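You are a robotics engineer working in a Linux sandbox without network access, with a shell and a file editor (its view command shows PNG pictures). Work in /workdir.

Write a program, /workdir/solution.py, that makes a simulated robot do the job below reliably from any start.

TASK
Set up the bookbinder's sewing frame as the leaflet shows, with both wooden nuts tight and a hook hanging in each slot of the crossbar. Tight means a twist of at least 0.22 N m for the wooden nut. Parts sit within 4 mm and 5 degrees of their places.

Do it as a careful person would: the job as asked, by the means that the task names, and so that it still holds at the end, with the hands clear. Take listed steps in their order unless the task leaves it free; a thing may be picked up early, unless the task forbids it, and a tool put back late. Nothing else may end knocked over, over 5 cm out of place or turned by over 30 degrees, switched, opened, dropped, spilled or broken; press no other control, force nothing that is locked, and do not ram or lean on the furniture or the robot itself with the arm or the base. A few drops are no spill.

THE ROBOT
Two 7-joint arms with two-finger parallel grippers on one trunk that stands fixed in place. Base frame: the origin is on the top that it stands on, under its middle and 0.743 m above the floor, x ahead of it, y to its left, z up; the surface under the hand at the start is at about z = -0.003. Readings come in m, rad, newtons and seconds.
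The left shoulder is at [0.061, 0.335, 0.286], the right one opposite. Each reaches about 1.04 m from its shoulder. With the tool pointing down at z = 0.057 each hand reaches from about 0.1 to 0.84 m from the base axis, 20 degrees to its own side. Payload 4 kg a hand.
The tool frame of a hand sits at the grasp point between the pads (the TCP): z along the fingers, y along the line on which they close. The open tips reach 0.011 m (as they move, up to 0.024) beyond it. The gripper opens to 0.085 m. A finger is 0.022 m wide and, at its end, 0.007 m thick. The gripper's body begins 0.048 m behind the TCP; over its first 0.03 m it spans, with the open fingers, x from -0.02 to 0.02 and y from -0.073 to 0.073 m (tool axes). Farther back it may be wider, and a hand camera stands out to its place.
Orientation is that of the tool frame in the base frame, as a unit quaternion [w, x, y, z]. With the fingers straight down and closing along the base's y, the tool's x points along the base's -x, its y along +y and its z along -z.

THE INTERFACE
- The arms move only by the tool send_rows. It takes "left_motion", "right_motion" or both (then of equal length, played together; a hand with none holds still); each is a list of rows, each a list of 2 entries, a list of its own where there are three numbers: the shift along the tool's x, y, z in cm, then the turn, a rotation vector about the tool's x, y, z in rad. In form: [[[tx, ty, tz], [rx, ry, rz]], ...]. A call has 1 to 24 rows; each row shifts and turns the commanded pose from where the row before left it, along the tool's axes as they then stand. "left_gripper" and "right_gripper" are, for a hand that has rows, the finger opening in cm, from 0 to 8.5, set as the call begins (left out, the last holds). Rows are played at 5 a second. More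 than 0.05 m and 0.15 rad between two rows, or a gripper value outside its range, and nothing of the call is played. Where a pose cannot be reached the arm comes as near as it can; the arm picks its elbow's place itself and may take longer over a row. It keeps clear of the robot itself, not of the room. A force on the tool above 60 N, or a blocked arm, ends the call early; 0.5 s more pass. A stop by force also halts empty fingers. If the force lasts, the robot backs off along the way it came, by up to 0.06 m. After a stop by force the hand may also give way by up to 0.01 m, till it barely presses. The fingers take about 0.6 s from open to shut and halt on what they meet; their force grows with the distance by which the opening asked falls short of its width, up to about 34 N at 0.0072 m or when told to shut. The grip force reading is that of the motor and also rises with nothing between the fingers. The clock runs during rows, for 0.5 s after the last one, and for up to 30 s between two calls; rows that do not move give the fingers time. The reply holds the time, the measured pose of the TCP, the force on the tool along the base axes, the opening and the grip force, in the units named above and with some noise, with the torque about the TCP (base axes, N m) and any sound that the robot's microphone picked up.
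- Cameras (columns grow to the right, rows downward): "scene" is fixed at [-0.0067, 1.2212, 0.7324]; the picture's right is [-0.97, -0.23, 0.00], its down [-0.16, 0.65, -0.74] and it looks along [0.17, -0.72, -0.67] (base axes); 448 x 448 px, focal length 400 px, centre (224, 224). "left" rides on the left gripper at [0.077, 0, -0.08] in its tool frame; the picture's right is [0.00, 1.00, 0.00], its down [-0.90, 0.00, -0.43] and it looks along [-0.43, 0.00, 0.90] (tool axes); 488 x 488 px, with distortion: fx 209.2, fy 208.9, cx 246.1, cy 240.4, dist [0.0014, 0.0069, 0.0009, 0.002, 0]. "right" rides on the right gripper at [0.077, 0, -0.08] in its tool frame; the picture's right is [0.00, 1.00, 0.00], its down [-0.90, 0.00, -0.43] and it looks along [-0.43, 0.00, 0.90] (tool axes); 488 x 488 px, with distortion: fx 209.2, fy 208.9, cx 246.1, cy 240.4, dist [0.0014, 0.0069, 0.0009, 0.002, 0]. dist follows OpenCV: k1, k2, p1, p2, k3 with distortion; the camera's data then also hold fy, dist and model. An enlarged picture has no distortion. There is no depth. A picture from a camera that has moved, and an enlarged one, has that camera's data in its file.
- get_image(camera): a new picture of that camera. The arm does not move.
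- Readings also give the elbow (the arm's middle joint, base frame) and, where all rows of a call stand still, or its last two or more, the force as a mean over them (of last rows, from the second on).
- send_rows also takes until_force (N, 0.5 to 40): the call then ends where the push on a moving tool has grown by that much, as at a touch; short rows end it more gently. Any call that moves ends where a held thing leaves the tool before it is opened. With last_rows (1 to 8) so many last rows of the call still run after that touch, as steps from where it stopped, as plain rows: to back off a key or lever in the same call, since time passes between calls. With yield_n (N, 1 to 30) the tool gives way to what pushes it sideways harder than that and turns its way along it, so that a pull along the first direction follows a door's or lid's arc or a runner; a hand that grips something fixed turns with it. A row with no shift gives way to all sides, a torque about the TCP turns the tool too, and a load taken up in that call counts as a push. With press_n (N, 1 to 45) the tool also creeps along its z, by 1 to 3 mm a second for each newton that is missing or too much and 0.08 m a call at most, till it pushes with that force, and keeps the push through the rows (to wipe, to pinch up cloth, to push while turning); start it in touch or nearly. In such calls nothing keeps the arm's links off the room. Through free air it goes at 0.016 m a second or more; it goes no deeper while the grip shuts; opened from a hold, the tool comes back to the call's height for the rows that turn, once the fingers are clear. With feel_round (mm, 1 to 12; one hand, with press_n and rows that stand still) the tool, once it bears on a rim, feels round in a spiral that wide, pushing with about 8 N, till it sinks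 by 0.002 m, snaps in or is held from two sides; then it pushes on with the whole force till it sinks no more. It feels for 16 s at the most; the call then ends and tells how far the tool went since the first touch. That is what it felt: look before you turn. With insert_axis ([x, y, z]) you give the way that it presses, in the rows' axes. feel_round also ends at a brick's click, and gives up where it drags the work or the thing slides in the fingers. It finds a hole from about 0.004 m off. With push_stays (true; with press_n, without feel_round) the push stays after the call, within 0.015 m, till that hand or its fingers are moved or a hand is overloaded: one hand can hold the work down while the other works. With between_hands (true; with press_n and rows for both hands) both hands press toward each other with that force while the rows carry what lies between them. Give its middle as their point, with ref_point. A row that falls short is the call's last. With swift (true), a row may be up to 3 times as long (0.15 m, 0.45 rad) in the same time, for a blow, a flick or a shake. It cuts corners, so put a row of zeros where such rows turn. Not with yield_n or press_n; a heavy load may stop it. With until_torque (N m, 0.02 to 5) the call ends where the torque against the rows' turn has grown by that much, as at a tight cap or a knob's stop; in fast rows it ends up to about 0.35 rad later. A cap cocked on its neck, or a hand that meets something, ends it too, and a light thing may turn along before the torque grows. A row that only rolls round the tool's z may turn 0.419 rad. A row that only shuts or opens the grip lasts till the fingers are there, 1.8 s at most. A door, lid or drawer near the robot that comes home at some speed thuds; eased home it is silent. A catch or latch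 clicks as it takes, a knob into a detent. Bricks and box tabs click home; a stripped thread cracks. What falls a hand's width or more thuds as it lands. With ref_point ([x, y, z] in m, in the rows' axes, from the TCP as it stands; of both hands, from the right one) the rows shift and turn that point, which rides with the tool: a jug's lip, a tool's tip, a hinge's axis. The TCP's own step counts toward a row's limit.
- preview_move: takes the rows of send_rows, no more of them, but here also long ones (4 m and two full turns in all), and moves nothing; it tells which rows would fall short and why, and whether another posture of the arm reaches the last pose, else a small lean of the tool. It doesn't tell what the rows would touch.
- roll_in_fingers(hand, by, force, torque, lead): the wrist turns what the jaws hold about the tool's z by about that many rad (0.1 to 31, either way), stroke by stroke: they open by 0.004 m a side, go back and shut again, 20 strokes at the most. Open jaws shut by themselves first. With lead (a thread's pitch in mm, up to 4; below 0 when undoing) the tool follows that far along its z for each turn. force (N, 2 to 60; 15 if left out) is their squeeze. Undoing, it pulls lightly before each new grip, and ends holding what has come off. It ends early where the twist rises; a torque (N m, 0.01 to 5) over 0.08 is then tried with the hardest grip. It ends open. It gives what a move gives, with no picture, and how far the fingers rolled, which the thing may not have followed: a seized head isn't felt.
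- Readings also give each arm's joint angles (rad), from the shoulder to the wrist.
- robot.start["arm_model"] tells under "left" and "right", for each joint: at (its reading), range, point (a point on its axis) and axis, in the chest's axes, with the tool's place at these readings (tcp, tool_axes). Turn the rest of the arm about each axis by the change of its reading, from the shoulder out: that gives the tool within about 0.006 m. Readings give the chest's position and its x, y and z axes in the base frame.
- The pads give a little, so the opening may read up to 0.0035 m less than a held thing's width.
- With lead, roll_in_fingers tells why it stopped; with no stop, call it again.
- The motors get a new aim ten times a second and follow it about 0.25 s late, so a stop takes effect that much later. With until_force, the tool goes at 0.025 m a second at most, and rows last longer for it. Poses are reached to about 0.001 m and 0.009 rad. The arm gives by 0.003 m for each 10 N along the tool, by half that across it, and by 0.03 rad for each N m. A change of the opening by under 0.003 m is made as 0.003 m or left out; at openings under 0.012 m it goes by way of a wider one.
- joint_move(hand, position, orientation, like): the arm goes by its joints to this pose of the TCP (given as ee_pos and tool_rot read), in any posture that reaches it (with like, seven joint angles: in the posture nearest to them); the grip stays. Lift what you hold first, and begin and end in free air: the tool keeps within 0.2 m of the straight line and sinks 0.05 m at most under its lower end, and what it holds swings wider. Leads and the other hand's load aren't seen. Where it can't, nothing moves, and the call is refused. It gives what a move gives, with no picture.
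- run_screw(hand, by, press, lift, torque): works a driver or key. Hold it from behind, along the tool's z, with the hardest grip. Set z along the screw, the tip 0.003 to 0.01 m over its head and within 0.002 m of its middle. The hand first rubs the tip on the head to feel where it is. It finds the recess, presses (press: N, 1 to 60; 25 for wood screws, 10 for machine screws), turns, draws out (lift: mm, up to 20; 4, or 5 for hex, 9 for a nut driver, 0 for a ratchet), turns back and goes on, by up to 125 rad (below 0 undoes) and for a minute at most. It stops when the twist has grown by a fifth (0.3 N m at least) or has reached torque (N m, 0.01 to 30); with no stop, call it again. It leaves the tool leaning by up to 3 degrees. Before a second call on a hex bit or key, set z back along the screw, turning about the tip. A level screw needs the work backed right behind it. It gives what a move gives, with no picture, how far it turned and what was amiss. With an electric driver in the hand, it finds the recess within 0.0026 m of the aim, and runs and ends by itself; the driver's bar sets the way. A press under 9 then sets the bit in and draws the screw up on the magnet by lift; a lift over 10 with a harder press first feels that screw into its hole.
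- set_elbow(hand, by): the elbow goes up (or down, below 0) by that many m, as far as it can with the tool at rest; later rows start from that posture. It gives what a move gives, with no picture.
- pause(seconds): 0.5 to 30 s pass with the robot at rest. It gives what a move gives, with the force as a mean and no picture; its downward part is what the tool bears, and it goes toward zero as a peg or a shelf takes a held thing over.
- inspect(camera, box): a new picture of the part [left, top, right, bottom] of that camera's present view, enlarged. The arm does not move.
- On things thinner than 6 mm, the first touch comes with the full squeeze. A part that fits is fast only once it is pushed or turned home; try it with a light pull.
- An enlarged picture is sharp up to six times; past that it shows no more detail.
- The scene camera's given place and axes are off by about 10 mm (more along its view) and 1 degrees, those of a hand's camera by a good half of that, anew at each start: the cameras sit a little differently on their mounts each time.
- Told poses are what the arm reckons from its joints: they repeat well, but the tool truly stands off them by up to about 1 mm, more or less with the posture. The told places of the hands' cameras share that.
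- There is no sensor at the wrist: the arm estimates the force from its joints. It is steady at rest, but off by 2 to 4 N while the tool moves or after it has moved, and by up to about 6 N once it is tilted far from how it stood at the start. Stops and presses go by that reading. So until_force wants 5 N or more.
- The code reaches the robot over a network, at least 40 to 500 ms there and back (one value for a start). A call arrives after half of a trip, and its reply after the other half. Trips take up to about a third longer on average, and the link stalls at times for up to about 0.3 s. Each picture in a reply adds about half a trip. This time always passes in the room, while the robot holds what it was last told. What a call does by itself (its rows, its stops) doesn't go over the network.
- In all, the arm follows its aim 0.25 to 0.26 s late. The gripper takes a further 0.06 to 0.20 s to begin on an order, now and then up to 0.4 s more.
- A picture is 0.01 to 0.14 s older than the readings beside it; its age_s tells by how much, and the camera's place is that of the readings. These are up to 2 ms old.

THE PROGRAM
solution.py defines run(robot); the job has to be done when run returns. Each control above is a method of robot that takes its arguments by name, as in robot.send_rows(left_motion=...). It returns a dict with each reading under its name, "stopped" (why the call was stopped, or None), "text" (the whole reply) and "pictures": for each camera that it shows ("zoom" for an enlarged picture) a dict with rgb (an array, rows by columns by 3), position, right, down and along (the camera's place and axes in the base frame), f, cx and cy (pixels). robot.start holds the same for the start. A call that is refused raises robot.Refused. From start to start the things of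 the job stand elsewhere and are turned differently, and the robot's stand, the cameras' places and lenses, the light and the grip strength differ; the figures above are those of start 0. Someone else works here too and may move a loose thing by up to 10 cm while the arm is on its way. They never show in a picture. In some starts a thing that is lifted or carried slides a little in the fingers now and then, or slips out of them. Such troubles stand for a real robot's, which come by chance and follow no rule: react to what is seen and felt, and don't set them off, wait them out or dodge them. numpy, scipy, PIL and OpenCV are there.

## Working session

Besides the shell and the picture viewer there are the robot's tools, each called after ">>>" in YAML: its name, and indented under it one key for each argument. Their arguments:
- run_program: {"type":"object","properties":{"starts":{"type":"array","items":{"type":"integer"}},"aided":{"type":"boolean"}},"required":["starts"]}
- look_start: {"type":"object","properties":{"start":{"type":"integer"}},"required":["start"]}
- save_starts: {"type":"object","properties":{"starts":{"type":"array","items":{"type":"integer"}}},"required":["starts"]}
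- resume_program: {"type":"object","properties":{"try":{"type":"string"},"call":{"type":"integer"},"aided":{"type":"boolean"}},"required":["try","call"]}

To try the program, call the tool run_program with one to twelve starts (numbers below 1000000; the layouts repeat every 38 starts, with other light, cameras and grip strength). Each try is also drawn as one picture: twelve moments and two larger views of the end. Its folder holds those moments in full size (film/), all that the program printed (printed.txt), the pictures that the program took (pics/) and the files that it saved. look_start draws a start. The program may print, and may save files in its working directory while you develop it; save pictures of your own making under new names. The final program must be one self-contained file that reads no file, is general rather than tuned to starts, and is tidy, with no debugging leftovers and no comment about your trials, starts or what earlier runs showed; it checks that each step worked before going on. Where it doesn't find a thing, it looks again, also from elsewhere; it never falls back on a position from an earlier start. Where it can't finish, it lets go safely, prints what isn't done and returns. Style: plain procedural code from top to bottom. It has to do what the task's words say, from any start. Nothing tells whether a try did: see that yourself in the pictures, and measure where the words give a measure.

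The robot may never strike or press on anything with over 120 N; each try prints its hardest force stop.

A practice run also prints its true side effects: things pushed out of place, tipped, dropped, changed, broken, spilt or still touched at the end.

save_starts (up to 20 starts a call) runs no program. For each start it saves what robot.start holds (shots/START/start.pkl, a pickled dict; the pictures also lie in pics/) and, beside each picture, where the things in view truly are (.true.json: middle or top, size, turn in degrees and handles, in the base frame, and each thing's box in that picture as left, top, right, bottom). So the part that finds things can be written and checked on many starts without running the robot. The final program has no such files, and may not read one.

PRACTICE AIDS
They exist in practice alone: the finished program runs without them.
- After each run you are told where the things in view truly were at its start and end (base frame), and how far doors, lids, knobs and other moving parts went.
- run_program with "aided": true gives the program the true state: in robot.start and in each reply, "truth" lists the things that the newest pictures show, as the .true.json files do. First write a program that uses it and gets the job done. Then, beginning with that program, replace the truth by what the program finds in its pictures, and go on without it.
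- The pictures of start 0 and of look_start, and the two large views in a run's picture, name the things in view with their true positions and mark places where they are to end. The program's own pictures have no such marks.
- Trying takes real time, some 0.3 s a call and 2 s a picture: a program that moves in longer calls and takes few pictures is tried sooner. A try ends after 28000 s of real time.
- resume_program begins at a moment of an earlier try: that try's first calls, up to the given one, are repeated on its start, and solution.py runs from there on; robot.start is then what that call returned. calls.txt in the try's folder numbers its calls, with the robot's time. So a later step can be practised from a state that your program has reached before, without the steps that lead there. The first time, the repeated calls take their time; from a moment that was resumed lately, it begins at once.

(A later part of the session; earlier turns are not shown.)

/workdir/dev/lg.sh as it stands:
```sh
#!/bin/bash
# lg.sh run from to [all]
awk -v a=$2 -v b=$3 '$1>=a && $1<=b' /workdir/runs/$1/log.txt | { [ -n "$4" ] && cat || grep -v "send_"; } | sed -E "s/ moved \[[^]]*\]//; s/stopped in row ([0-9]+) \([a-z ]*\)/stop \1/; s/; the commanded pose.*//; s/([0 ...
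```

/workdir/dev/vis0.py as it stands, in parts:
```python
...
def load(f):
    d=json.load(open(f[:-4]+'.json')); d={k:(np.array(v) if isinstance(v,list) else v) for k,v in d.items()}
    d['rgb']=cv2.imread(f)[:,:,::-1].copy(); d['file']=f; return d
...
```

```bash
cd /workdir && grep -n "hook" runs/051_start209/log.txt | grep -v "send_" | sed -E "s/ moved \[[^]]*\]//; s/  +/ /g" | cut -c1-150 | head -70; ls runs/051_start209/film
```

```text
8: 211.8 found hook at [155. 185. 44.] err [0.8 0.7 1.2] yaw 4.1 tilt 0.0/0
9: 211.8 found hook at [146. 134. 43.] err [-0.5 0.7 -0. ] yaw -61.3 tilt 0.0/0
10: 211.8 found hook at [162. 235. 44.] err [-0.7 -0.7 0.6] yaw 3.6 tilt 0.0/0
218:1602.3 > pick_up hook hook
219:1614.3 rest hook sup 0.88 at [146. 133. 42.] err [ 0.3 0.5 -0.8] yaw -0.2 tilt 0.0/0
220:1624.6 rest hook sup 0.89 at [146. 133. 43.] err [0.3 0. 0.2] yaw -0.3 tilt 0.0/0
223:1633.0 rest hook sup 0.93 at [146. 133. 43.] err [ 0.1 -0.2 0.2] yaw -0.5 tilt 0.0/0
226:1638.7 > put_down left hook
227:1655.2 held hook sup 0.74 at [312. 403. 262.] err [-0.3 1.2 0.3] yaw 0.3 tilt 0.1/0
229:1676.1 held hook sup 0.81 at [311. 404. 259.] err [-0.3 1.1 -0.5] yaw 1.2 tilt 2.6/0
236:1705.0 rest hook sup 0.93 at [312. 404. 165.] err [-0.3 0.8 0.8] yaw 1.3 tilt 0.0/0
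237:1705.0 > set_true hook
238:1719.2 rest hook sup 0.61 at [312. 404. 165.] err [-0.4 0.9 1. ] yaw 1.3 tilt 0.0/0
239:1719.2 side hook sup 1.00 at [312. 404. 165.] err [-0.4 0.9 1. ] yaw 0.3 tilt 0.0/0
240:1719.2 > pick_up hook hook
241:1741.1 rest hook sup 0.90 at [155. 184. 43.] err [0.6 0.2 0.3] yaw -0.2 tilt 0.0/0
244:1749.2 rest hook sup 0.93 at [155. 184. 43.] err [0.6 0.3 0.3] yaw -0.4 tilt 0.0/0
247:1754.7 > put_down left hook
248:1758.1 TEST DROP hook [154.7 184. 301.7]
251:1761.8 !! put_down the hook slipped out of the fingers state 7
255:1767.8 > seek hook
257:1833.4 suspect 7 hook 1 at [155. 183. 42.] err [ 1.5 -0.3 -0.7] yaw 3.6 tilt 0.0/0
258:1833.4 suspect 7 hook 42 at [152. 184. 33.] err [ -1.2 0.7 -10. ] yaw -9.8 tilt 0.0/0
259:1833.4 suspect 7 hook 42 at [151. 466. -27.] err [-12.1 229.5 -69.6] yaw 46.3 tilt 0.0/0
260:1833.4 > look_at hook 
261:1856.9 rest hook sup 0.82 at [153. 183. 44.] err [ 0.2 -0.2 0.6] yaw 3.0 tilt 0.0/0
262:1856.9 > pick_up hook hook
263:1884.2 rest hook sup 0.87 at [153. 182. 43.] err [ 0.4 -0.6 0.2] yaw 2.8 tilt 0.0/0
266:1892.5 rest hook sup 0.94 at [153. 183. 43.] err [ 0.1 -0.3 0.2] yaw 3.0 tilt 0.0/0
269:1898.0 > put_down left hook
270:1901.9 TEST DROP hook [153. 182.1 301.7]
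273:1905.2 !! put_down the hook slipped out of the fingers state 8
277:1911.3 > seek hook
279:1975.7 suspect 8 hook 1 at [154. 186. 45.] err [0.4 0. 1.5] yaw 33.2 tilt 0.0/0
280:1975.7 suspect 8 hook 42 at [154. 187. 35.] err [-0.3 0.7 -8.4] yaw -37.9 tilt 0.0/0
281:1975.7 suspect 8 hook 42 at [342. -65. -0.] err [ 188.2 -251.5 -43.3] yaw -2.3 tilt 90.0/0
282:1975.7 > look_at hook 
283:1998.1 rest hook sup 0.94 at [154. 186. 41.] err [-0.2 0.2 -1.8] yaw 38.9 tilt 0.0/0
284:1998.1 > pick_up hook hook
285:2025.2 rest hook sup 0.89 at [155. 186. 42.] err [ 0.6 0.1 -0.6] yaw 38.1 tilt 0.0/0
288:2033.4 rest hook sup 0.94 at [154. 187. 42.] err [-0.2 0.7 -0.6] yaw 38.1 tilt 0.0/0
291:2038.8 > put_down left hook
292:2042.5 TEST DROP hook [154.9 186.8 301.7]
295:2045.8 !! put_down the hook slipped out of the fingers state 9
299:2052.1 > seek hook
301:2111.0 suspect 9 hook 1 at [169. 216. 44.] err [0. 0.4 1.5] yaw -46.1 tilt 0.0/0
302:2111.0 suspect 9 hook 42 at [168. 217. 33.] err [-0.6 1.1 -9.6] yaw 17.5 tilt 0.0/0
303:2111.0 suspect 9 hook 42 at [141. 257. -11.] err [-27.7 41.3 -54.2] yaw -23.6 tilt 0.0/0
304:2111.0 > look_at hook 
305:2134.7 rest hook sup 0.82 at [170. 216. 43.] err [ 0.5 0.2 -0.2] yaw -52.5 tilt 0.0/0
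306:2134.7 > pick_up hook hook
307:2162.6 rest hook sup 0.92 at [169. 216. 43.] err [ 0.3 -0.1 -0.2] yaw -52.6 tilt 0.0/0
310:2171.1 rest hook sup 0.94 at [169. 216. 43.] err [ 0.3 0.5 -0.2] yaw -52.5 tilt 0.0/0
313:2176.5 > put_down left hook
314:2189.3 held hook sup 0.91 at [304. 462. 265.] err [-0.1 0.4 -0.8] yaw 3.1 tilt 0.3/1
316:2207.5 held hook sup 0.92 at [307. 462. 264.] err [-0.2 -0.1 -1.3] yaw 0.1 tilt 0.3/1
323:2236.5 rest hook sup 0.91 at [306. 462. 164.] err [ 0.6 -0. -0.2] yaw 1.3 tilt 0.0/0
324:2236.5 > set_true hook
325:2249.8 rest hook sup 0.44 at [305. 462. 165.] err [ 0.2 -0.1 1.3] yaw 1.3 tilt 0.0/0
326:2249.8 > pick_up hook hook
327:2271.6 rest hook sup 0.91 at [152. 226. 43.] err [ 0.4 -0. -0.2] yaw 77.3 tilt 0.0/0
328:2282.5 rest hook sup 0.93 at [153. 226. 43.] err [ 0.5 -0.2 0.1] yaw 77.3 tilt 0.0/0
331:2290.6 rest hook sup 0.96 at [153. 226. 43.] err [0.6 0. 0.1] yaw 77.4 tilt 0.0/0
334:2295.8 > put_down left hook
336:2305.5 TEST DROP hook [373.1 387. 280.8]
339:2308.8 !! put_down the hook slipped out of the fingers state 10
343:2315.1 > seek hook
345:2417.4 suspect 10 hook 42 at [508. 399. -2.] err [1.4 1.3 2.2] yaw 85.8 tilt 90.0/82
346:2417.4 suspect 10 hook 42 at [509. 375. -27.] err [ 1.5 -23.2 -22.6] yaw 88.2 tilt 0.0/82
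347:2417.4 suspect 10 hook 210 at [319. 342. 163.] err [ 10.3 -60.6 -0.8] yaw 1.3 tilt 0.0/0
00_0s.png
01_50s.png
02_114s.png
03_258s.png
04_396s.png
05_615s.png
06_892s.png
07_1110s.png
08_1384s.png
09_1808s.png
10_2222s.png
11_2668s.png
```

View /workdir/runs/051_start209/film.png

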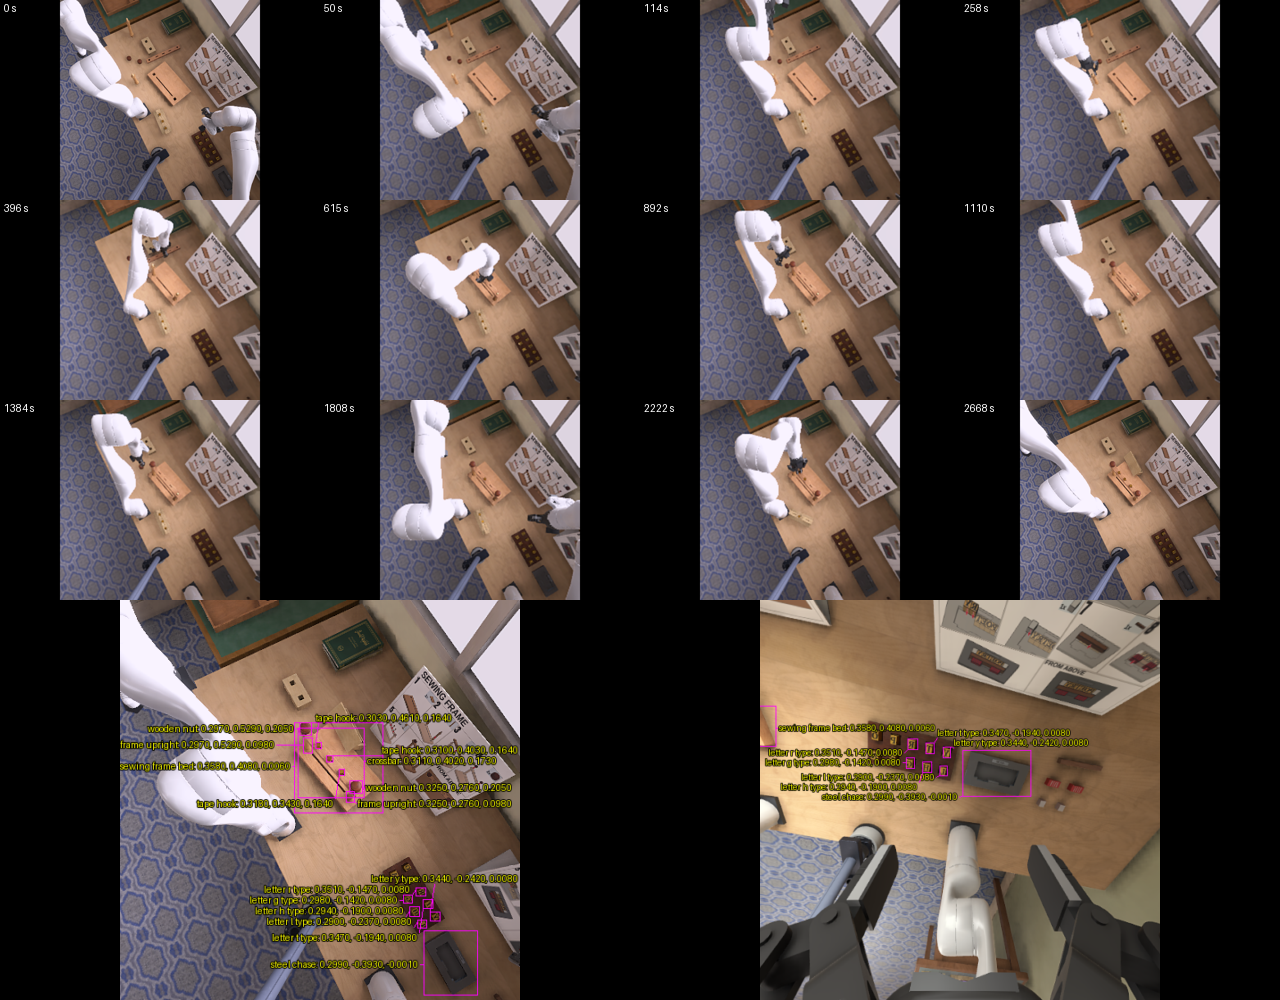

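```bash
cd /workdir && grep -n "hook" runs/051_start208/log.txt | grep -v "send_" | grep -v suspect | sed -E "s/ moved \[[^]]*\]//; s/  +/ /g" | cut -c1-130 | head -60
```

```text
8: 182.9 found hook at [198. 42. 51.] err [ 0. 0.4 -0.8] yaw -0.4 tilt 0.0/0
9: 182.9 found hook at [201. -8. 51.] err [-0.3 0.6 -1.5] yaw 0.2 tilt 0.0/0
10: 182.9 found hook at [196. 94. 52.] err [ 0.7 0.5 -0.4] yaw -0.6 tilt 0.0/0
194:1218.9 > pick_up hook hook
195:1228.5 rest hook sup 0.87 at [199. 42. 50.] err [ 0.9 -0.3 -2.1] yaw -0.2 tilt 0.0/0
198:1236.1 rest hook sup 0.93 at [198. 41. 50.] err [ 0.4 -0.7 -2.1] yaw 0.0 tilt 0.0/0
201:1241.1 > put_down left hook
202:1256.0 held hook sup 0.91 at [409. 383. 268.] err [ 0.1 -0.9 -2.2] yaw -1.0 tilt 1.5/0
204:1270.8 TEST DROP hook [473. 357.7 286.8]
207:1273.8 !! put_down the hook slipped out of the fingers state 4
211:1279.2 > seek hook
216:1338.9 > look_at hook 
217:1368.7 rest hook sup 0.48 at [399. 353. 175.] err [-87.9 136.2 169.8] yaw 158.3 tilt 76.4/82
218:1368.7 > look_at hook 
219:1401.5 > look_at hook 
220:1435.6 rest hook sup 0.84 at [487. 216. 4.] err [-0.1 -0.6 -0.9] yaw -0.2 tilt 82.1/82
221:1435.6 > pick_up hook hook
222:1462.2 rest hook sup 0.89 at [201. -10. 49.] err [-0.9 -0.9 -2.7] yaw -0.3 tilt 0.0/0
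225:1469.9 rest hook sup 0.90 at [201. -10. 49.] err [-1. -1.2 -1.7] yaw -0.7 tilt 0.0/0
228:1474.8 > put_down left hook
229:1483.9 TEST DROP hook [359.6 330.5 287.5]
232:1486.9 !! put_down the hook slipped out of the fingers state 5
236:1492.9 > seek hook
241:1557.8 > look_at hook 
242:1593.6 rest hook sup 0.60 at [503. 231. 33.] err [16.1 14.3 27.8] yaw 89.4 tilt 158.1/82
243:1593.6 > look_at hook 
244:1620.6 rest hook sup 0.58 at [393. 379. 177.] err [ 0.5 -0.1 139.6] yaw 170.7 tilt 76.9/84
245:1620.6 > look_at hook 
246:1664.7 > look_at hook 
247:1712.5 !! seek one hook is not to be seen state 6
250:1728.9 > seek hook
255:1890.0 > look_at hook 
256:1933.5 rest hook sup 0.69 at [394. 380. 36.] err [ 1.8 0.6 -1. ] yaw -0.8 tilt 83.6/84
257:1933.5 > pick_up hook hook
258:1959.9 rest hook sup 0.86 at [195. 91. 49.] err [-0.2 -0.2 -2.6] yaw -1.1 tilt 0.0/0
261:1967.5 rest hook sup 0.91 at [195. 91. 49.] err [-0.5 -0.4 -2.6] yaw -0.4 tilt 0.0/0
264:1972.5 > put_down left hook
265:1981.1 TEST DROP hook [359.9 330.4 287.2]
268:1984.1 !! put_down the hook slipped out of the fingers state 7
272:1989.5 > seek hook
277:2069.9 > look_at hook 
278:2097.8 > look_at hook 
279:2119.8 rest hook sup 0.71 at [368. 368. 38.] err [-0.4 0.5 0.9] yaw -0.5 tilt 82.1/82
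280:2119.8 > spare_seat hook hook
281:2119.8 > drag_out hook
282:2119.8 > look_at hook 
283:2151.0 rest hook sup 0.77 at [487. 217. 4.] err [-0. -0. -0.7] yaw -0.2 tilt 81.7/82
284:2151.0 > plan_drag hook
293:2188.2 rest hook sup 0.09 at [454. 127. 7.] err [-32.5 -90.4 2.3] yaw -16.0 tilt 81.4/82
294:2188.2 > look_at hook 
295:2204.9 rest hook sup 0.08 at [452. 123. 5.] err [-35.3 -94.1 0.1] yaw -89.4 tilt 81.9/82
296:2204.9 !! drag_out the hook is not where it was put state 8
299:2210.9 > seek hook
304:2274.3 > look_at hook 
305:2304.1 > look_at hook 
306:2340.2 rest hook sup 0.76 at [488. 216. 3.] err [ 0.9 -0.7 -2.4] yaw -0.5 tilt 79.8/82
307:2340.2 > spare_seat hook hook
308:2340.2 > drag_out hook
309:2340.2 > look_at hook 
310:2382.2 rest hook sup 0.75 at [393. 378. 34.] err [ 1.5 0.8 -2.4] yaw -1.1 tilt 82.9/83
```

View /workdir/runs/051_start208/film.png

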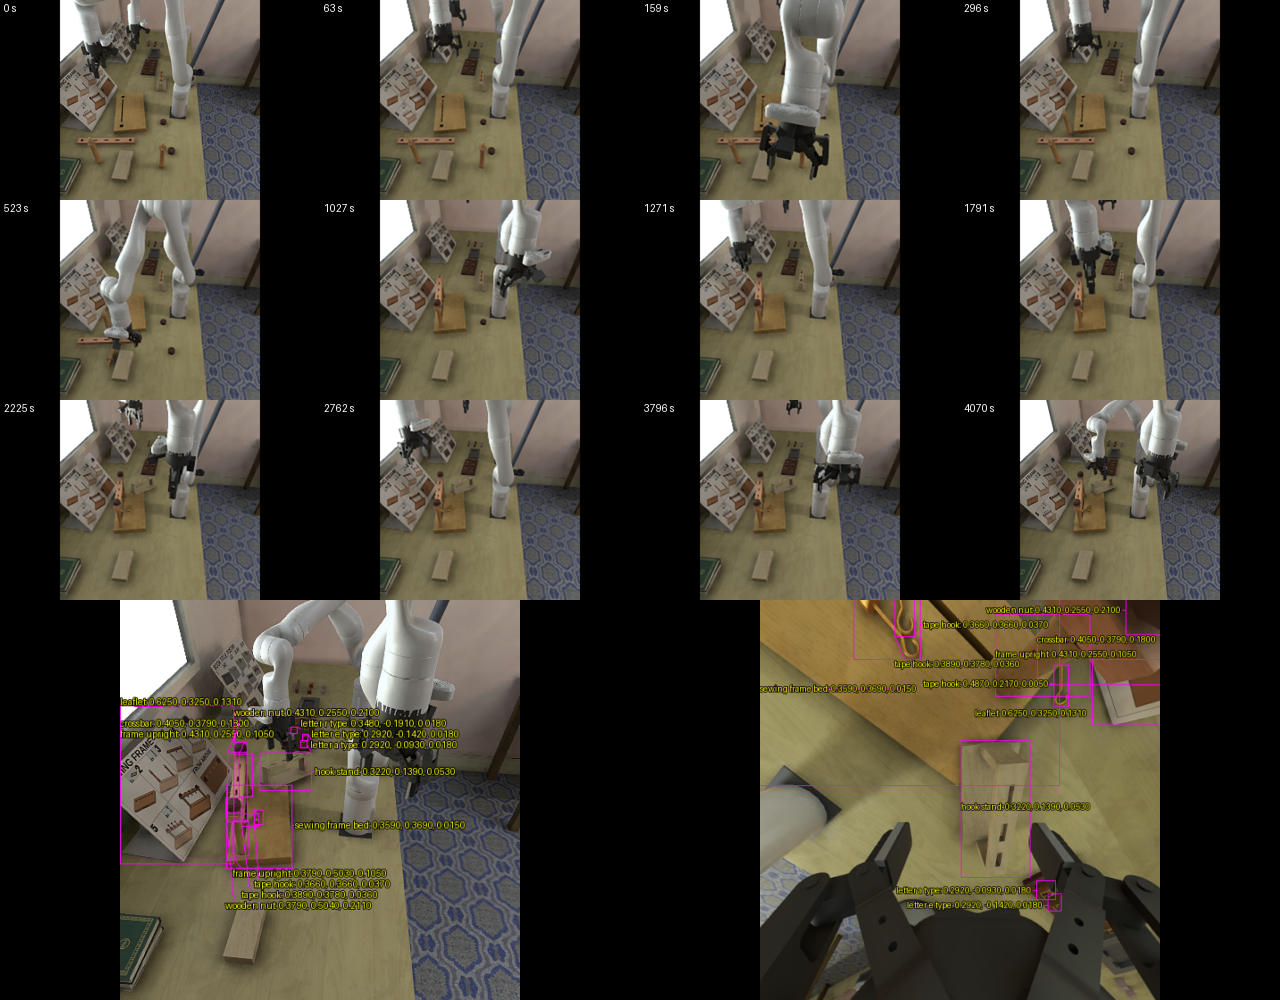

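```bash
cd /workdir && python - <<'E'
import pickle,glob,re
last=None
for f in sorted(glob.glob('runs/051_start208/fits*.pkl')):
    r=pickle.load(open(f,'rb'))[0]
    t=[x for x in r['truth'] if x['name']=='hook stand']
    tm=r['pictures'][-1][2]['time'] if r['pictures'] else None
    if t:
        s=(t[0]['centre'],t[0]['yaw'],t[0].get('tilt'))
        if s!=last: print(f[-11:],tm,s); 
        else: lt=tm
        last=s
        prev=tm
        if tm and tm>1900: print('   seen',tm)
E
dev/lg.sh 051_start208 2140 2190 a | cut -c1-200; ls runs/051_start208/film
```

```text
fits021.pkl 864.2 ([0.198, 0.042, 0.034], -87.0, 0)
fits047.pkl 1435.6 ([0.2, 0.042, 0.034], -87.0, 0)
fits050.pkl 1593.6 ([0.198, 0.039, 0.034], -88.0, 0)
   seen 1933.5
   seen 1959.9
   seen 1967.5
fits055.pkl 2119.8 ([0.325, 0.141, 0.053], 50.0, 14)
   seen 2119.8
   seen 2151.0
fits057.pkl 2188.2 ([0.322, 0.139, 0.053], 51.0, 13)
   seen 2188.2
   seen 2204.9
   seen 2340.2
   seen 2382.2
   seen 2421.3
   seen 2438.1
   seen 2584.2
2151.0 rest hook sup 0.77 at [487. 217. 4.] err [-0. -0. -0.7] yaw -0.2 tilt 81.7/82
2151.0 > plan_drag hook
2151.0 < plan_drag 5.2 right tilt -43 way [-36.5 -93.1]
2157.9 send_ r {'right_gripper': 1.1219} p [0.4675, 0.1682, 0.1351] F [-1.0, 0.5, -0.1] M [0.03, -0.06, -0.19] w 0.0108 
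2169.4 send_ r {'until_force': 7} p [0.4945, 0.2355, 0.0564] F [-1.6, -1.3, -0.3] M [0.23, -0.09, -0.17] w 0.0108 
2171.2 send_ r {'until_force': 7} p [0.4954, 0.2359, 0.0475] F [1.2, 2.0, -0.1] M [0.08, 0.01, -0.1] w 0.0108 stop 5: force
2172.1 NUT 0 52 102 0.21
2172.1 NUT 1 -96 -78 0.21
2177.0 send_ r {'until_force': 20} p [0.4573, 0.1417, 0.0472] F [-1.2, 1.4, -0.8] M [0.06, 0.03, -0.22] w 0.0108 
2181.2 send_ r {'right_gripper': 8.5} p [0.4404, 0.0968, 0.1073] F [-1.3, 0.5, -0.9] M [0.13, -0.05, -0.13] w 0.0852 
2188.2 rest hook sup 0.09 at [454. 127. 7.] err [-32.5 -90.4 2.3] yaw -16.0 tilt 81.4/82
2188.2 > look_at hook 
00_0s.png
01_63s.png
02_159s.png
03_296s.png
04_523s.png
05_1027s.png
06_1271s.png
07_1791s.png
08_2225s.png
09_2762s.png
10_3796s.png
11_4070s.png
```

```bash
cd /workdir && dev/lg.sh 051_start208 1225 1258 a | cut -c1-200; dev/lg.sh 051_start208 1460 1490 a | cut -c1-200;  dev/lg.sh 051_start208 1955 1990 a | cut -c1-200; awk '{print}' runs/051_start208/calls.txt | awk -F'[ :]+' '{t=0; for(i=1;i<=NF;i++) if($i ~ /^[0-9]+\.[0-9]$/){t=$i;break}; if(t>1955 && t<1990) print}' | cut -c1-260
```

```text
1228.5 rest hook sup 0.87 at [199. 42. 50.] err [ 0.9 -0.3 -2.1] yaw -0.2 tilt 0.0/0
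1231.2 send_ l {'left_gripper': 3.4698} p [0.1988, 0.0418, 0.1641] F [0.3, -0.2, -0.4] M [-0.03, 0.07, -0.13] w 0.0344 
1234.9 send_ l {'until_force': 7} p [0.1988, 0.042, 0.0938] F [0.1, -0.5, 0.6] M [-0.05, 0.08, -0.18] w 0.0344 
1236.1 rest hook sup 0.93 at [198. 41. 50.] err [ 0.4 -0.7 -2.1] yaw 0.0 tilt 0.0/0
1238.3 send_ l {'left_gripper': 0} p [0.1992, 0.0419, 0.0946] F [0.2, 0.3, 2.7] M [0.04, 0.04, -0.15] w 0.0172 
1241.1 < pick_up left tilt -0
1241.1 > put_down left hook
1256.0 held hook sup 0.91 at [409. 383. 268.] err [ 0.1 -0.9 -2.2] yaw -1.0 tilt 1.5/0
1256.0 base crossbar sup 0.69 at [408. 381. 179.] err [ 0.5 -0.2 -1.1] yaw -0.1 tilt 0.0/0
1462.2 rest hook sup 0.89 at [201. -10. 49.] err [-0.9 -0.9 -2.7] yaw -0.3 tilt 0.0/0
1465.0 send_ l {'left_gripper': 3.4698} p [0.2015, -0.0095, 0.1633] F [0.4, -0.5, 0.8] M [0.01, 0.06, -0.04] w 0.0344 
1468.7 send_ l {'until_force': 7} p [0.2011, -0.0098, 0.0935] F [-0.2, 0.1, 1.2] M [-0.05, 0.01, 0.05] w 0.0344 
1469.9 rest hook sup 0.90 at [201. -10. 49.] err [-1. -1.2 -1.7] yaw -0.7 tilt 0.0/0
1472.1 send_ l {'left_gripper': 0} p [0.2015, -0.0103, 0.0946] F [0.4, 0.1, 3.2] M [-0.14, 0.09, -0.04] w 0.0176 
1474.8 < pick_up left tilt -0
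1474.8 > put_down left hook
1483.9 TEST DROP hook [359.6 330.5 287.5]
1485.4 send_ l {'left_gripper': 8.5} p [0.3596, 0.3303, 0.3135] F [1.2, 0.1, 0.5] M [-0.2, 0.13, -0.1] w 0.0852 ['heard: thud']
1486.9 send_ l {'left_gripper': 0} p [0.3596, 0.3303, 0.3134] F [1.2, 0.1, 0.5] M [-0.18, 0.13, -0.09] w 0.0 
1486.9 !! put_down the hook slipped out of the fingers state 5
1488.2 send_ l {'left_gripper': 1.6} p [0.3596, 0.3303, 0.3134] F [1.2, 0.1, 0.5] M [-0.19, 0.13, -0.09] w 0.016 
1959.9 rest hook sup 0.86 at [195. 91. 49.] err [-0.2 -0.2 -2.6] yaw -1.1 tilt 0.0/0
1962.6 send_ l {'left_gripper': 3.4698} p [0.1949, 0.091, 0.1639] F [0.3, 0.2, 0.1] M [-0.17, 0.15, -0.03] w 0.0348 
1966.3 send_ l {'until_force': 7} p [0.1953, 0.091, 0.0935] F [0.9, 0.2, -0.1] M [-0.29, 0.29, 0.09] w 0.0348 
1967.5 rest hook sup 0.91 at [195. 91. 49.] err [-0.5 -0.4 -2.6] yaw -0.4 tilt 0.0/0
1969.8 send_ l {'left_gripper': 0} p [0.1956, 0.0907, 0.0945] F [0.6, 0.4, 3.6] M [-0.25, 0.16, -0.05] w 0.0176 
1972.5 < pick_up left tilt -0
1972.5 > put_down left hook
1981.1 TEST DROP hook [359.9 330.4 287.2]
1982.6 send_ l {'left_gripper': 8.5} p [0.3598, 0.3304, 0.3136] F [-0.1, -0.2, 0.3] M [-0.29, 0.1, -0.23] w 0.0852 ['heard: thud']
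1984.1 send_ l {'left_gripper': 0} p [0.3598, 0.3304, 0.3135] F [-0.1, -0.3, 0.2] M [-0.28, 0.09, -0.23] w 0.0 
1984.1 !! put_down the hook slipped out of the fingers state 7
1985.2 send_ l {'left_gripper': 1.6} p [0.3598, 0.3304, 0.3135] F [-0.1, -0.3, 0.3] M [-0.28, 0.1, -0.24] w 0.016 
1987.7 send_ l {'left_gripper': 8.5} p [0.3598, 0.3304, 0.3135] F [-0.1, -0.2, 0.2] M [-0.28, 0.1, -0.23] w 0.0852 
1989.5 send_ r {'right_gripper': 8.5} p [0.3568, -0.375, 0.4201] F [0.2, -1.1, -1.4] M [0.19, 0.09, -0.18] w 0.0852 
1989.5 > seek hook
1989.5 > survey 
829 1955.5 s joint_move
830 1956.8 s pause
831 1957.0 s get_image
832 1957.3 s inspect
833 1958.7 s send_rows
834 1959.9 s pause
835 1960.2 s get_image
836 1960.5 s inspect
837 1962.6 s send_rows
838 1966.3 s send_rows
839 1967.5 s pause
840 1967.8 s get_image
841 1968.1 s inspect
842 1969.8 s send_rows
843 1972.5 s send_rows
844 1981.1 s joint_move
845 1982.6 s send_rows
846 1984.1 s send_rows
847 1985.2 s send_rows
848 1986.2 s send_rows
849 1987.7 s send_rows
850 1988.6 s send_rows
851 1989.5 s send_rows
```

```bash
cd /workdir && cat > dev/stand.py <<'E'
import pickle,glob,re,os,sys,numpy as np
for run in sorted(glob.glob('runs/*'))[::-1]:
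    if not os.path.exists(run+'/log.txt'): continue
    log=open(run+'/log.txt').read()
    fs=sorted(glob.glob(run+'/fits*.pkl'))
    if 'pick_up hook' not in log or not fs: continue
    seq=[]; errs=[]
    for f in fs:
        try: r=pickle.load(open(f,'rb'))[0]
        except Exception: continue
        t=[x for x in r['truth'] if x['name']=='hook stand']
        if t:
            s=(*t[0]['centre'],t[0]['yaw'])
            if not seq or s!=seq[-1]: seq.append(s)
    if seq:
        d=np.array(seq)-seq[0]
        print(run[5:], 'DROP' if 'DROP hook' in log else '', 'slip' if 'hook slipped' in log else '', [tuple(np.round(x*[1000,1000,1000,1]).astype(int).tolist()) for x in d[1:]],flush=True)
E
timeout 550 python dev/stand.py
```

```text
051_start209 DROP slip [(0, 0, 0, -1), (4, -20, 0, -4), (5, 33, 0, 41), (324, 327, 1, 181)]
051_start208 DROP slip [(2, 0, 0, 0), (0, -3, 0, -1), (127, 99, 19, 137), (124, 97, 19, 138)]
051_start205 DROP slip []
051_start204 DROP slip [(-1, 7, 0, 4), (-12, 0, 0, 1), (-12, -1, 0, 1), (-13, 0, 0, 1)]
050_start203 DROP slip [(-3, -1, 0, 1), (-2, -1, 0, 1)]
050_start202 DROP slip []
050_start200 DROP slip [(1, -1, 0, 0)]
050_start199 DROP slip []
049_start192   []
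045_start184 DROP slip [(0, -1, 0, 0)]
045_start183 DROP slip []
045_start182 DROP slip []
044_start179   []
044_start178   []
044_start177   []
044_start176   []
044_start175   [(1, 0, 0, 0), (1, -2, 0, -1)]
044_start174   []
044_start173   [(-1, 0, 0, 0)]
044_start172   [(1, -1, 0, 0)]
044_start171  slip []
044_start170  slip []
044_start168   []
043_start13   []
041_start166 DROP  []
041_start164 DROP  []
041_start163 DROP  []
041_start162 DROP  []
040_start161 DROP  []
040_start160 DROP  []
040_start159 DROP  []
040_start158 DROP  []
036_start155   []
036_start154   []
036_start153   [(1, 0, 0, 0)]
036_start152  slip []
036_start144   [(-2, 0, 0, 0)]
036_start139   []
036_start137   []
036_start122   []
```

```bash
cd /workdir && cat > solution.py <<'E'
def show(tag,r):
    print(tag,r['time'],r['left_ee_pos'],r['left_force'],r['left_moment'],r['left_grip_width'],[(t['name'],t['centre'],t['yaw'],t['tilt'],t.get('size')) for t in r.get('truth',[]) if t['name']=='hook stand' or t['name']=='tape hook' and t['centre'][0]<.3])
def run(robot):
    S=[[0,0,0],[0,0,0]]
    show('start',robot.get_image(camera='left'))
    robot.inspect(camera='left',box=[146,180,346,380])
    show('shut',robot.send_rows(left_motion=[S],left_gripper=0))
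    show('shut',robot.get_image(camera='left'))
    for k in range(9):
        robot.send_rows(left_motion=[[[0,0,-1],[0,0,0]]])
        show('up',robot.get_image(camera='left'))
    robot.inspect(camera='left',box=[146,180,346,380])
E
```

```text
(no output)
```

>>> resume_program:
  try: "051_start208"
  call: 841
  aided: true

```text
start 208: the program crashed; ended at 1969 s after 1 calls; force stops 0; side effects: none; picture: runs/052_start208/film.png
truly, at the start (base frame, m): sewing frame bed middle [0.361, 0.371, 0.015], turned -77.0 degrees; frame upright middle [0.432, 0.715, 0.098], turned -166.0 degrees; frame upright middle [0.131, 0.703, 0.098], turned 75.0 degrees; crossbar middle [0.436, 0.599, 0.008], turned 7.0 degrees; tape hook middle [0.195, 0.094, 0.052], turned -87.0 degrees; tape hook middle [0.198, 0.042, 0.052], turned -87.0 degrees; tape hook middle [0.201, -0.009, 0.052], turned -87.0 degrees; wooden nut middle [0.148, 0.429, 0.01], turned -64.0 degrees; wooden nut middle [0.089, 0.617, 0.01], turned 7.0 degrees; letter o type middle [0.348, -0.093, 0.018], turned -90.0 degrees; letter a type middle [0.292, -0.093, 0.018], turned -90.0 degrees; letter p type middle [0.348, -0.142, 0.018], turned -90.0 degrees; hook stand middle [0.198, 0.042, 0.034], turned -87.0 degrees; letter e type middle [0.292, -0.142, 0.018], turned -90.0 degrees; letter r type middle [0.348, -0.191, 0.018], turned -90.0 degrees; letter g type middle [0.293, -0.191, 0.018], turned -90.0 degrees
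truly, at the end (base frame, m): sewing frame bed middle [0.361, 0.37, 0.015], turned -77.0 degrees; frame upright middle [0.436, 0.258, 0.105], turned -77.0 degrees; frame upright middle [0.378, 0.504, 0.105], turned 103.0 degrees; crossbar middle [0.407, 0.381, 0.18], turned -77.0 degrees; tape hook middle [0.195, 0.091, 0.052], turned -88.0 degrees; tape hook middle [0.392, 0.379, 0.037], turned 154.0 degrees; wooden nut middle [0.436, 0.258, 0.21], turned -95.0 degrees; wooden nut middle [0.378, 0.504, 0.21], turned 54.0 degrees; hook stand middle [0.198, 0.039, 0.034], turned -88.0 degrees; letter a type middle [0.292, -0.093, 0.018], turned -90.0 degrees; letter o type middle [0.348, -0.093, 0.018], turned -90.0 degrees; letter e type middle [0.292, -0.142, 0.018], turned -90.0 degrees; letter p type middle [0.348, -0.142, 0.018], turned -90.0 degrees; letter g type middle [0.293, -0.191, 0.018], turned -90.0 degrees; type case middle [0.32, -0.191, 0.005], turned -90.0 degrees; letter r type middle [0.348, -0.191, 0.018], turned -90.0 degrees
Traceback (most recent call last):
  File "solution.py", line 5, in run
    show('start',robot.get_image(camera='left'))
    ~~~~^^^^^^^^^^^^^^^^^^^^^^^^^^^^^^^^^^^^^^^^
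  File "solution.py", line 2, in show
    print(tag,r['time'],r['left_ee_pos'],r['left_force'],r['left_moment'],r['left_grip_width'],[(t['name'],t['centre'],t['yaw'],t['tilt'],t.get('size')) for t in r.get('truth',[]) if t['name']=='hook stand' or t['name']=='tape hook' and t['centre'][0]<.3])
              ~^^^^^^^^
KeyError: 'time'
```

```bash
cd /workdir && cat > solution.py <<'E'
def show(tag,r):
    print(tag,*[r[k] for k in('left_ee_pos','left_force','left_moment','left_grip_width') if k in r],[(t['name'][:4],t['centre'],t['yaw'],t['tilt']) for t in r.get('truth',[]) if 'time' not in r and (t['name']=='hook stand' or t['name']=='tape hook' and t['centre'][0]<.3)])
def run(robot):
    S=[[0,0,0],[0,0,0]]
    show('start',robot.get_image(camera='left'))
    robot.inspect(camera='left',box=[146,180,346,380])
    show('shut',robot.send_rows(left_motion=[S],left_gripper=0))
    show('shut',robot.get_image(camera='left'))
    show('up',robot.send_rows(left_motion=[[[0,0,-.9],[0,0,0]]]*10))
    show('up',robot.get_image(camera='left'))
    robot.inspect(camera='left',box=[146,180,346,380])
    robot.get_image(camera='right')
    robot.get_image(camera='scene')
E
```

```text
(no output)
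```

>>> resume_program:
  try: "051_start208"
  call: 841
  aided: true

```text
start 208: the program ran to its end; ended at 1974 s after 9 calls; force stops 0; side effects: sf hook0 is still touched; picture: runs/053_start208/film.png
truly, at the start (base frame, m): sewing frame bed middle [0.361, 0.371, 0.015], turned -77.0 degrees; frame upright middle [0.432, 0.715, 0.098], turned -166.0 degrees; frame upright middle [0.131, 0.703, 0.098], turned 75.0 degrees; crossbar middle [0.436, 0.599, 0.008], turned 7.0 degrees; tape hook middle [0.195, 0.094, 0.052], turned -87.0 degrees; tape hook middle [0.198, 0.042, 0.052], turned -87.0 degrees; tape hook middle [0.201, -0.009, 0.052], turned -87.0 degrees; wooden nut middle [0.148, 0.429, 0.01], turned -64.0 degrees; wooden nut middle [0.089, 0.617, 0.01], turned 7.0 degrees; letter o type middle [0.348, -0.093, 0.018], turned -90.0 degrees; letter a type middle [0.292, -0.093, 0.018], turned -90.0 degrees; letter p type middle [0.348, -0.142, 0.018], turned -90.0 degrees; hook stand middle [0.198, 0.042, 0.034], turned -87.0 degrees; letter e type middle [0.292, -0.142, 0.018], turned -90.0 degrees; letter r type middle [0.348, -0.191, 0.018], turned -90.0 degrees; letter g type middle [0.293, -0.191, 0.018], turned -90.0 degrees
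truly, at the end (base frame, m): sewing frame bed middle [0.361, 0.37, 0.015], turned -77.0 degrees; frame upright middle [0.436, 0.258, 0.105], turned -77.0 degrees; frame upright middle [0.378, 0.504, 0.105], turned 103.0 degrees; crossbar middle [0.407, 0.381, 0.18], turned -77.0 degrees; tape hook middle [0.193, 0.095, 0.141], turned -65.0 degrees; tape hook middle [0.392, 0.379, 0.037], turned 154.0 degrees; wooden nut middle [0.436, 0.258, 0.21], turned -95.0 degrees; wooden nut middle [0.378, 0.504, 0.21], turned 54.0 degrees; hook stand middle [0.195, 0.052, 0.068], turned -89.0 degrees; letter a type middle [0.292, -0.093, 0.018], turned -90.0 degrees; letter o type middle [0.348, -0.093, 0.018], turned -90.0 degrees; letter e type middle [0.292, -0.142, 0.018], turned -90.0 degrees; letter p type middle [0.348, -0.142, 0.018], turned -90.0 degrees; letter g type middle [0.293, -0.191, 0.018], turned -90.0 degrees; type case middle [0.32, -0.191, 0.005], turned -90.0 degrees; letter r type middle [0.348, -0.191, 0.018], turned -90.0 degrees
start [('tape', [0.195, 0.091, 0.052], -88.0, 0), ('hook', [0.198, 0.039, 0.034], -88.0, 0)]
shut [0.1956, 0.0904, 0.0944] [0.3, 0.6, 2.2] [-0.41, 0.07, 0.01] 0.0176 []
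shut [('tape', [0.194, 0.095, 0.052], -65.0, 1), ('hook', [0.195, 0.037, 0.034], -88.0, 0)]
up [0.1947, 0.0909, 0.1836] [0.3, -0.1, -1.1] [-0.12, 0.05, -0.1] 0.0176 []
up [('tape', [0.193, 0.095, 0.141], -65.0, 1), ('hook', [0.195, 0.052, 0.069], -89.0, 25)]
```

```bash
cd /workdir && cat > dev/zerr.py <<'E'
import glob,re,os,numpy as np
V=lambda s:[float(x) for x in s.split()]
out={k:[] for k in('hook','nut','crossbar','upright')}
for run in sorted(glob.glob('runs/*')):
    if not os.path.exists(run+'/log.txt') or int(run[5:8])<25: continue
    L=open(run+'/log.txt').read().split('\n'); found={}
    for i,l in enumerate(L):
        m=re.search(r'found (\w+) at \[(.*?)\] err \[(.*?)\]',l)
        if m: found.setdefault(m[1],[]).append((V(m[2]),V(m[3])))
        m=re.search(r'rest (\w+) sup (\S+) .*at \[(.*?)\] err \[(.*?)\].*tilt 0.0/0',l)
        if m and i+1<len(L) and "_gripper': 0}" in L[i+1]:
            F=lambda l:[float(x) for x in re.search(r' F \[(.*?)\]',l)[1].split(',')]
            try: dF=F(L[i+1])[2]-F(L[i-1])[2]
            except Exception: continue
            at=V(m[3]); f=[e for a,e in found.get(m[1],[]) if np.hypot(a[0]-at[0],a[1]-at[1])<10]
            out[m[1]].append((V(m[4])[2],f[0][2] if f else np.nan,dF,run[5:]))
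for k,v in out.items():
    a=np.array([x[:3] for x in v]); q=[0,1,5,25,50,75,95,99,100]
    print(k,len(a)); print(' close',np.percentile(a[:,0],q).round(1)); print(' survey',np.nanpercentile(a[:,1],q).round(1)); print(' mean',np.nanpercentile(a[:,:2].mean(1),q).round(1)); print(' dF',np.percentile(a[:,2],q).round(1))
    print(' ',[(x[0],round(x[2],1),x[3][9:]) for x in v if x[2]>1.8][:25])
E
python dev/zerr.py
```

```text
hook 258
 close [-3.  -2.6 -1.7 -0.6 -0.   0.5  1.3  2.   2.3]
 survey [-3.7 -2.6 -1.7 -0.4  0.2  0.8  1.9  2.4  2.6]
 mean [-2.7 -2.3 -1.4 -0.5  0.1  0.6  1.4  2.2  2.3]
 dF [-1.8 -0.8 -0.2  0.   0.1  0.2  0.6  2.   3.7]
  [(-2.4, 1.9, '172'), (-3.0, 2.1, '175'), (-2.1, 2.1, '208'), (-1.7, 2.0, '208'), (-2.6, 3.7, '208')]
nut 199
 close [-2.  -1.9 -1.7 -0.9 -0.5  0.2  1.2  1.6  1.7]
 survey [-3.5 -2.7 -1.5 -0.5  0.2  0.9  2.4  3.9  4.4]
 mean [-2.5 -2.1 -1.5 -0.7 -0.1  0.6  1.8  2.5  3. ]
 dF [-2.1 -1.  -0.4 -0.   0.1  0.2  0.4  0.7  2.3]
  [(-1.5, 2.3, '175')]
crossbar 113
 close [-1.7 -1.4 -1.2 -0.4  0.1  0.6  1.6  2.1  2.4]
 survey [-2.9 -2.4 -1.6 -0.9 -0.2  0.5  1.4  1.8  2.4]
 mean [-1.8 -1.5 -1.3 -0.6 -0.1  0.4  1.3  1.7  1.7]
 dF [-1.8 -1.6 -1.  -0.3  0.   0.4  1.1  2.2  4.9]
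  [(-1.3, 2.0, '21'), (0.7, 1.9, '131'), (-1.2, 4.9, '137'), (1.1, 2.2, '139')]
upright 218
 close [-2.5 -2.3 -1.8 -1.2 -0.6 -0.1  0.6  1.1  1.9]
 survey [-1.9 -1.8 -1.3 -0.6  0.   0.5  1.2  1.9  2.1]
 mean [-2.  -1.8 -1.5 -0.8 -0.4  0.2  0.9  1.3  1.8]
 dF [-0.7 -0.5 -0.2  0.   0.   0.1  0.4  1.7  2.1]
  [(-0.9, 2.1, '35'), (1.1, 1.9, '206')]
```

```bash
cd /workdir && python - <<'E'
import glob,re,os
for run in sorted(glob.glob('runs/*')):
    if not os.path.exists(run+'/log.txt') or int(run[5:8])<20: continue
    L=open(run+'/log.txt').read().split('\n')
    for i,l in enumerate(L):
        if '!!' in l and 'slipped out' in l and not any('TEST DROP' in x for x in L[max(0,i-5):i]) and '!!' not in L[i-1]:
            g=[x for x in L[:i] if "_gripper': 0}" in x][-1]
            p=lambda x:re.search(r' p \[(.*?)\]',x)
            q=p(L[i-1]); 
            a=eval(p(g)[1]); b=eval(q[1]) if q else None
            print(run[5:],l.split()[2],l.split()[4],'dt %.0f'%(float(l.split()[0])-float(g.split()[0])),b and [round(1000*(y-x)) for x,y in zip(a,b)])
E
```

```text
024_start18 pick_up upright dt 2 [0, 1, 46]
024_start18 put_down hook dt 9 [85, 73, 109]
024_start19 put_down upright dt 7 [-76, -179, 158]
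024_start19 put_down hook dt 15 [298, 464, 45]
025_start21 pick_up crossbar dt 2 [-1, 1, 55]
026_start18 put_down nut dt 8 [32, -9, 303]
026_start19 pick_up upright dt 3 [0, 0, 90]
026_start21 put_down crossbar dt 9 [-7, 2, 393]
026_start29 put_down nut dt 5 [50, -30, 133]
026_start33 put_down crossbar dt 6 [-8, -87, 214]
026_start34 pick_up upright dt 2 [-1, 1, 55]
029_start15 put_down hook dt 33 [71, 309, 246]
029_start18 put_down upright dt 6 [155, -46, 80]
029_start19 put_down upright dt 6 [5, -18, 94]
029_start19 put_down nut dt 7 [3, -7, 98]
029_start21 put_down crossbar dt 8 [-146, 37, 310]
029_start29 put_down hook dt 10 [59, 22, 305]
029_start34 put_down nut dt 6 [-54, -33, 130]
029_start34 pick_up nut dt 2 [0, 0, 69]
029_start34 put_down hook dt 8 [69, 2, 118]
029_start34 put_down hook dt 11 [180, 52, 230]
030_start5 put_down hook dt 6 [-8, 4, 85]
031_start120 put_down upright dt 6 [147, -239, 86]
031_start123 put_down nut dt 7 [-49, -147, 173]
031_start126 put_down upright dt 8 [-213, -63, 131]
031_start130 pick_up hook dt 1 [0, 0, 34]
032_start121 pick_up crossbar dt 2 [10, 0, 41]
032_start121 put_down hook dt 12 [213, 306, 208]
032_start150 pick_up upright dt 2 [0, 0, 49]
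032_start150 pick_up nut dt 2 [-10, 4, 87]
036_start139 pick_up upright dt 1 [1, 0, 44]
036_start139 pick_up upright dt 2 [0, -1, 67]
036_start152 pick_up crossbar dt 2 [0, 0, 77]
036_start152 lower hook dt 64 [209, 125, 207]
040_start160 pick_up crossbar dt 2 [0, 0, 83]
041_start163 put_down upright dt 5 [-82, 6, 97]
041_start164 pick_up nut dt 2 [15, -16, 32]
044_start168 pick_up nut dt 2 [-14, -14, 52]
044_start169 put_down upright dt 10 [27, -305, 98]
044_start170 put_down hook dt 8 [113, 95, 142]
044_start171 put_down nut dt 8 [97, -60, 121]
044_start171 pick_up hook dt 1 [0, 0, 41]
044_start172 pick_up nut dt 1 [0, 0, 38]
045_start185 pick_up upright dt 2 [0, -1, 45]
050_start198 pick_up upright dt 2 [-16, -24, 34]
050_start198 put_down nut dt 8 [49, -116, 303]
050_start200 put_down hook dt 15 [68, 260, 219]
050_start202 pick_up upright dt 2 [0, 1, 47]
050_start202 put_down hook dt 5 [17, -46, 167]
051_start209 put_down nut dt 8 [0, 0, 316]
```

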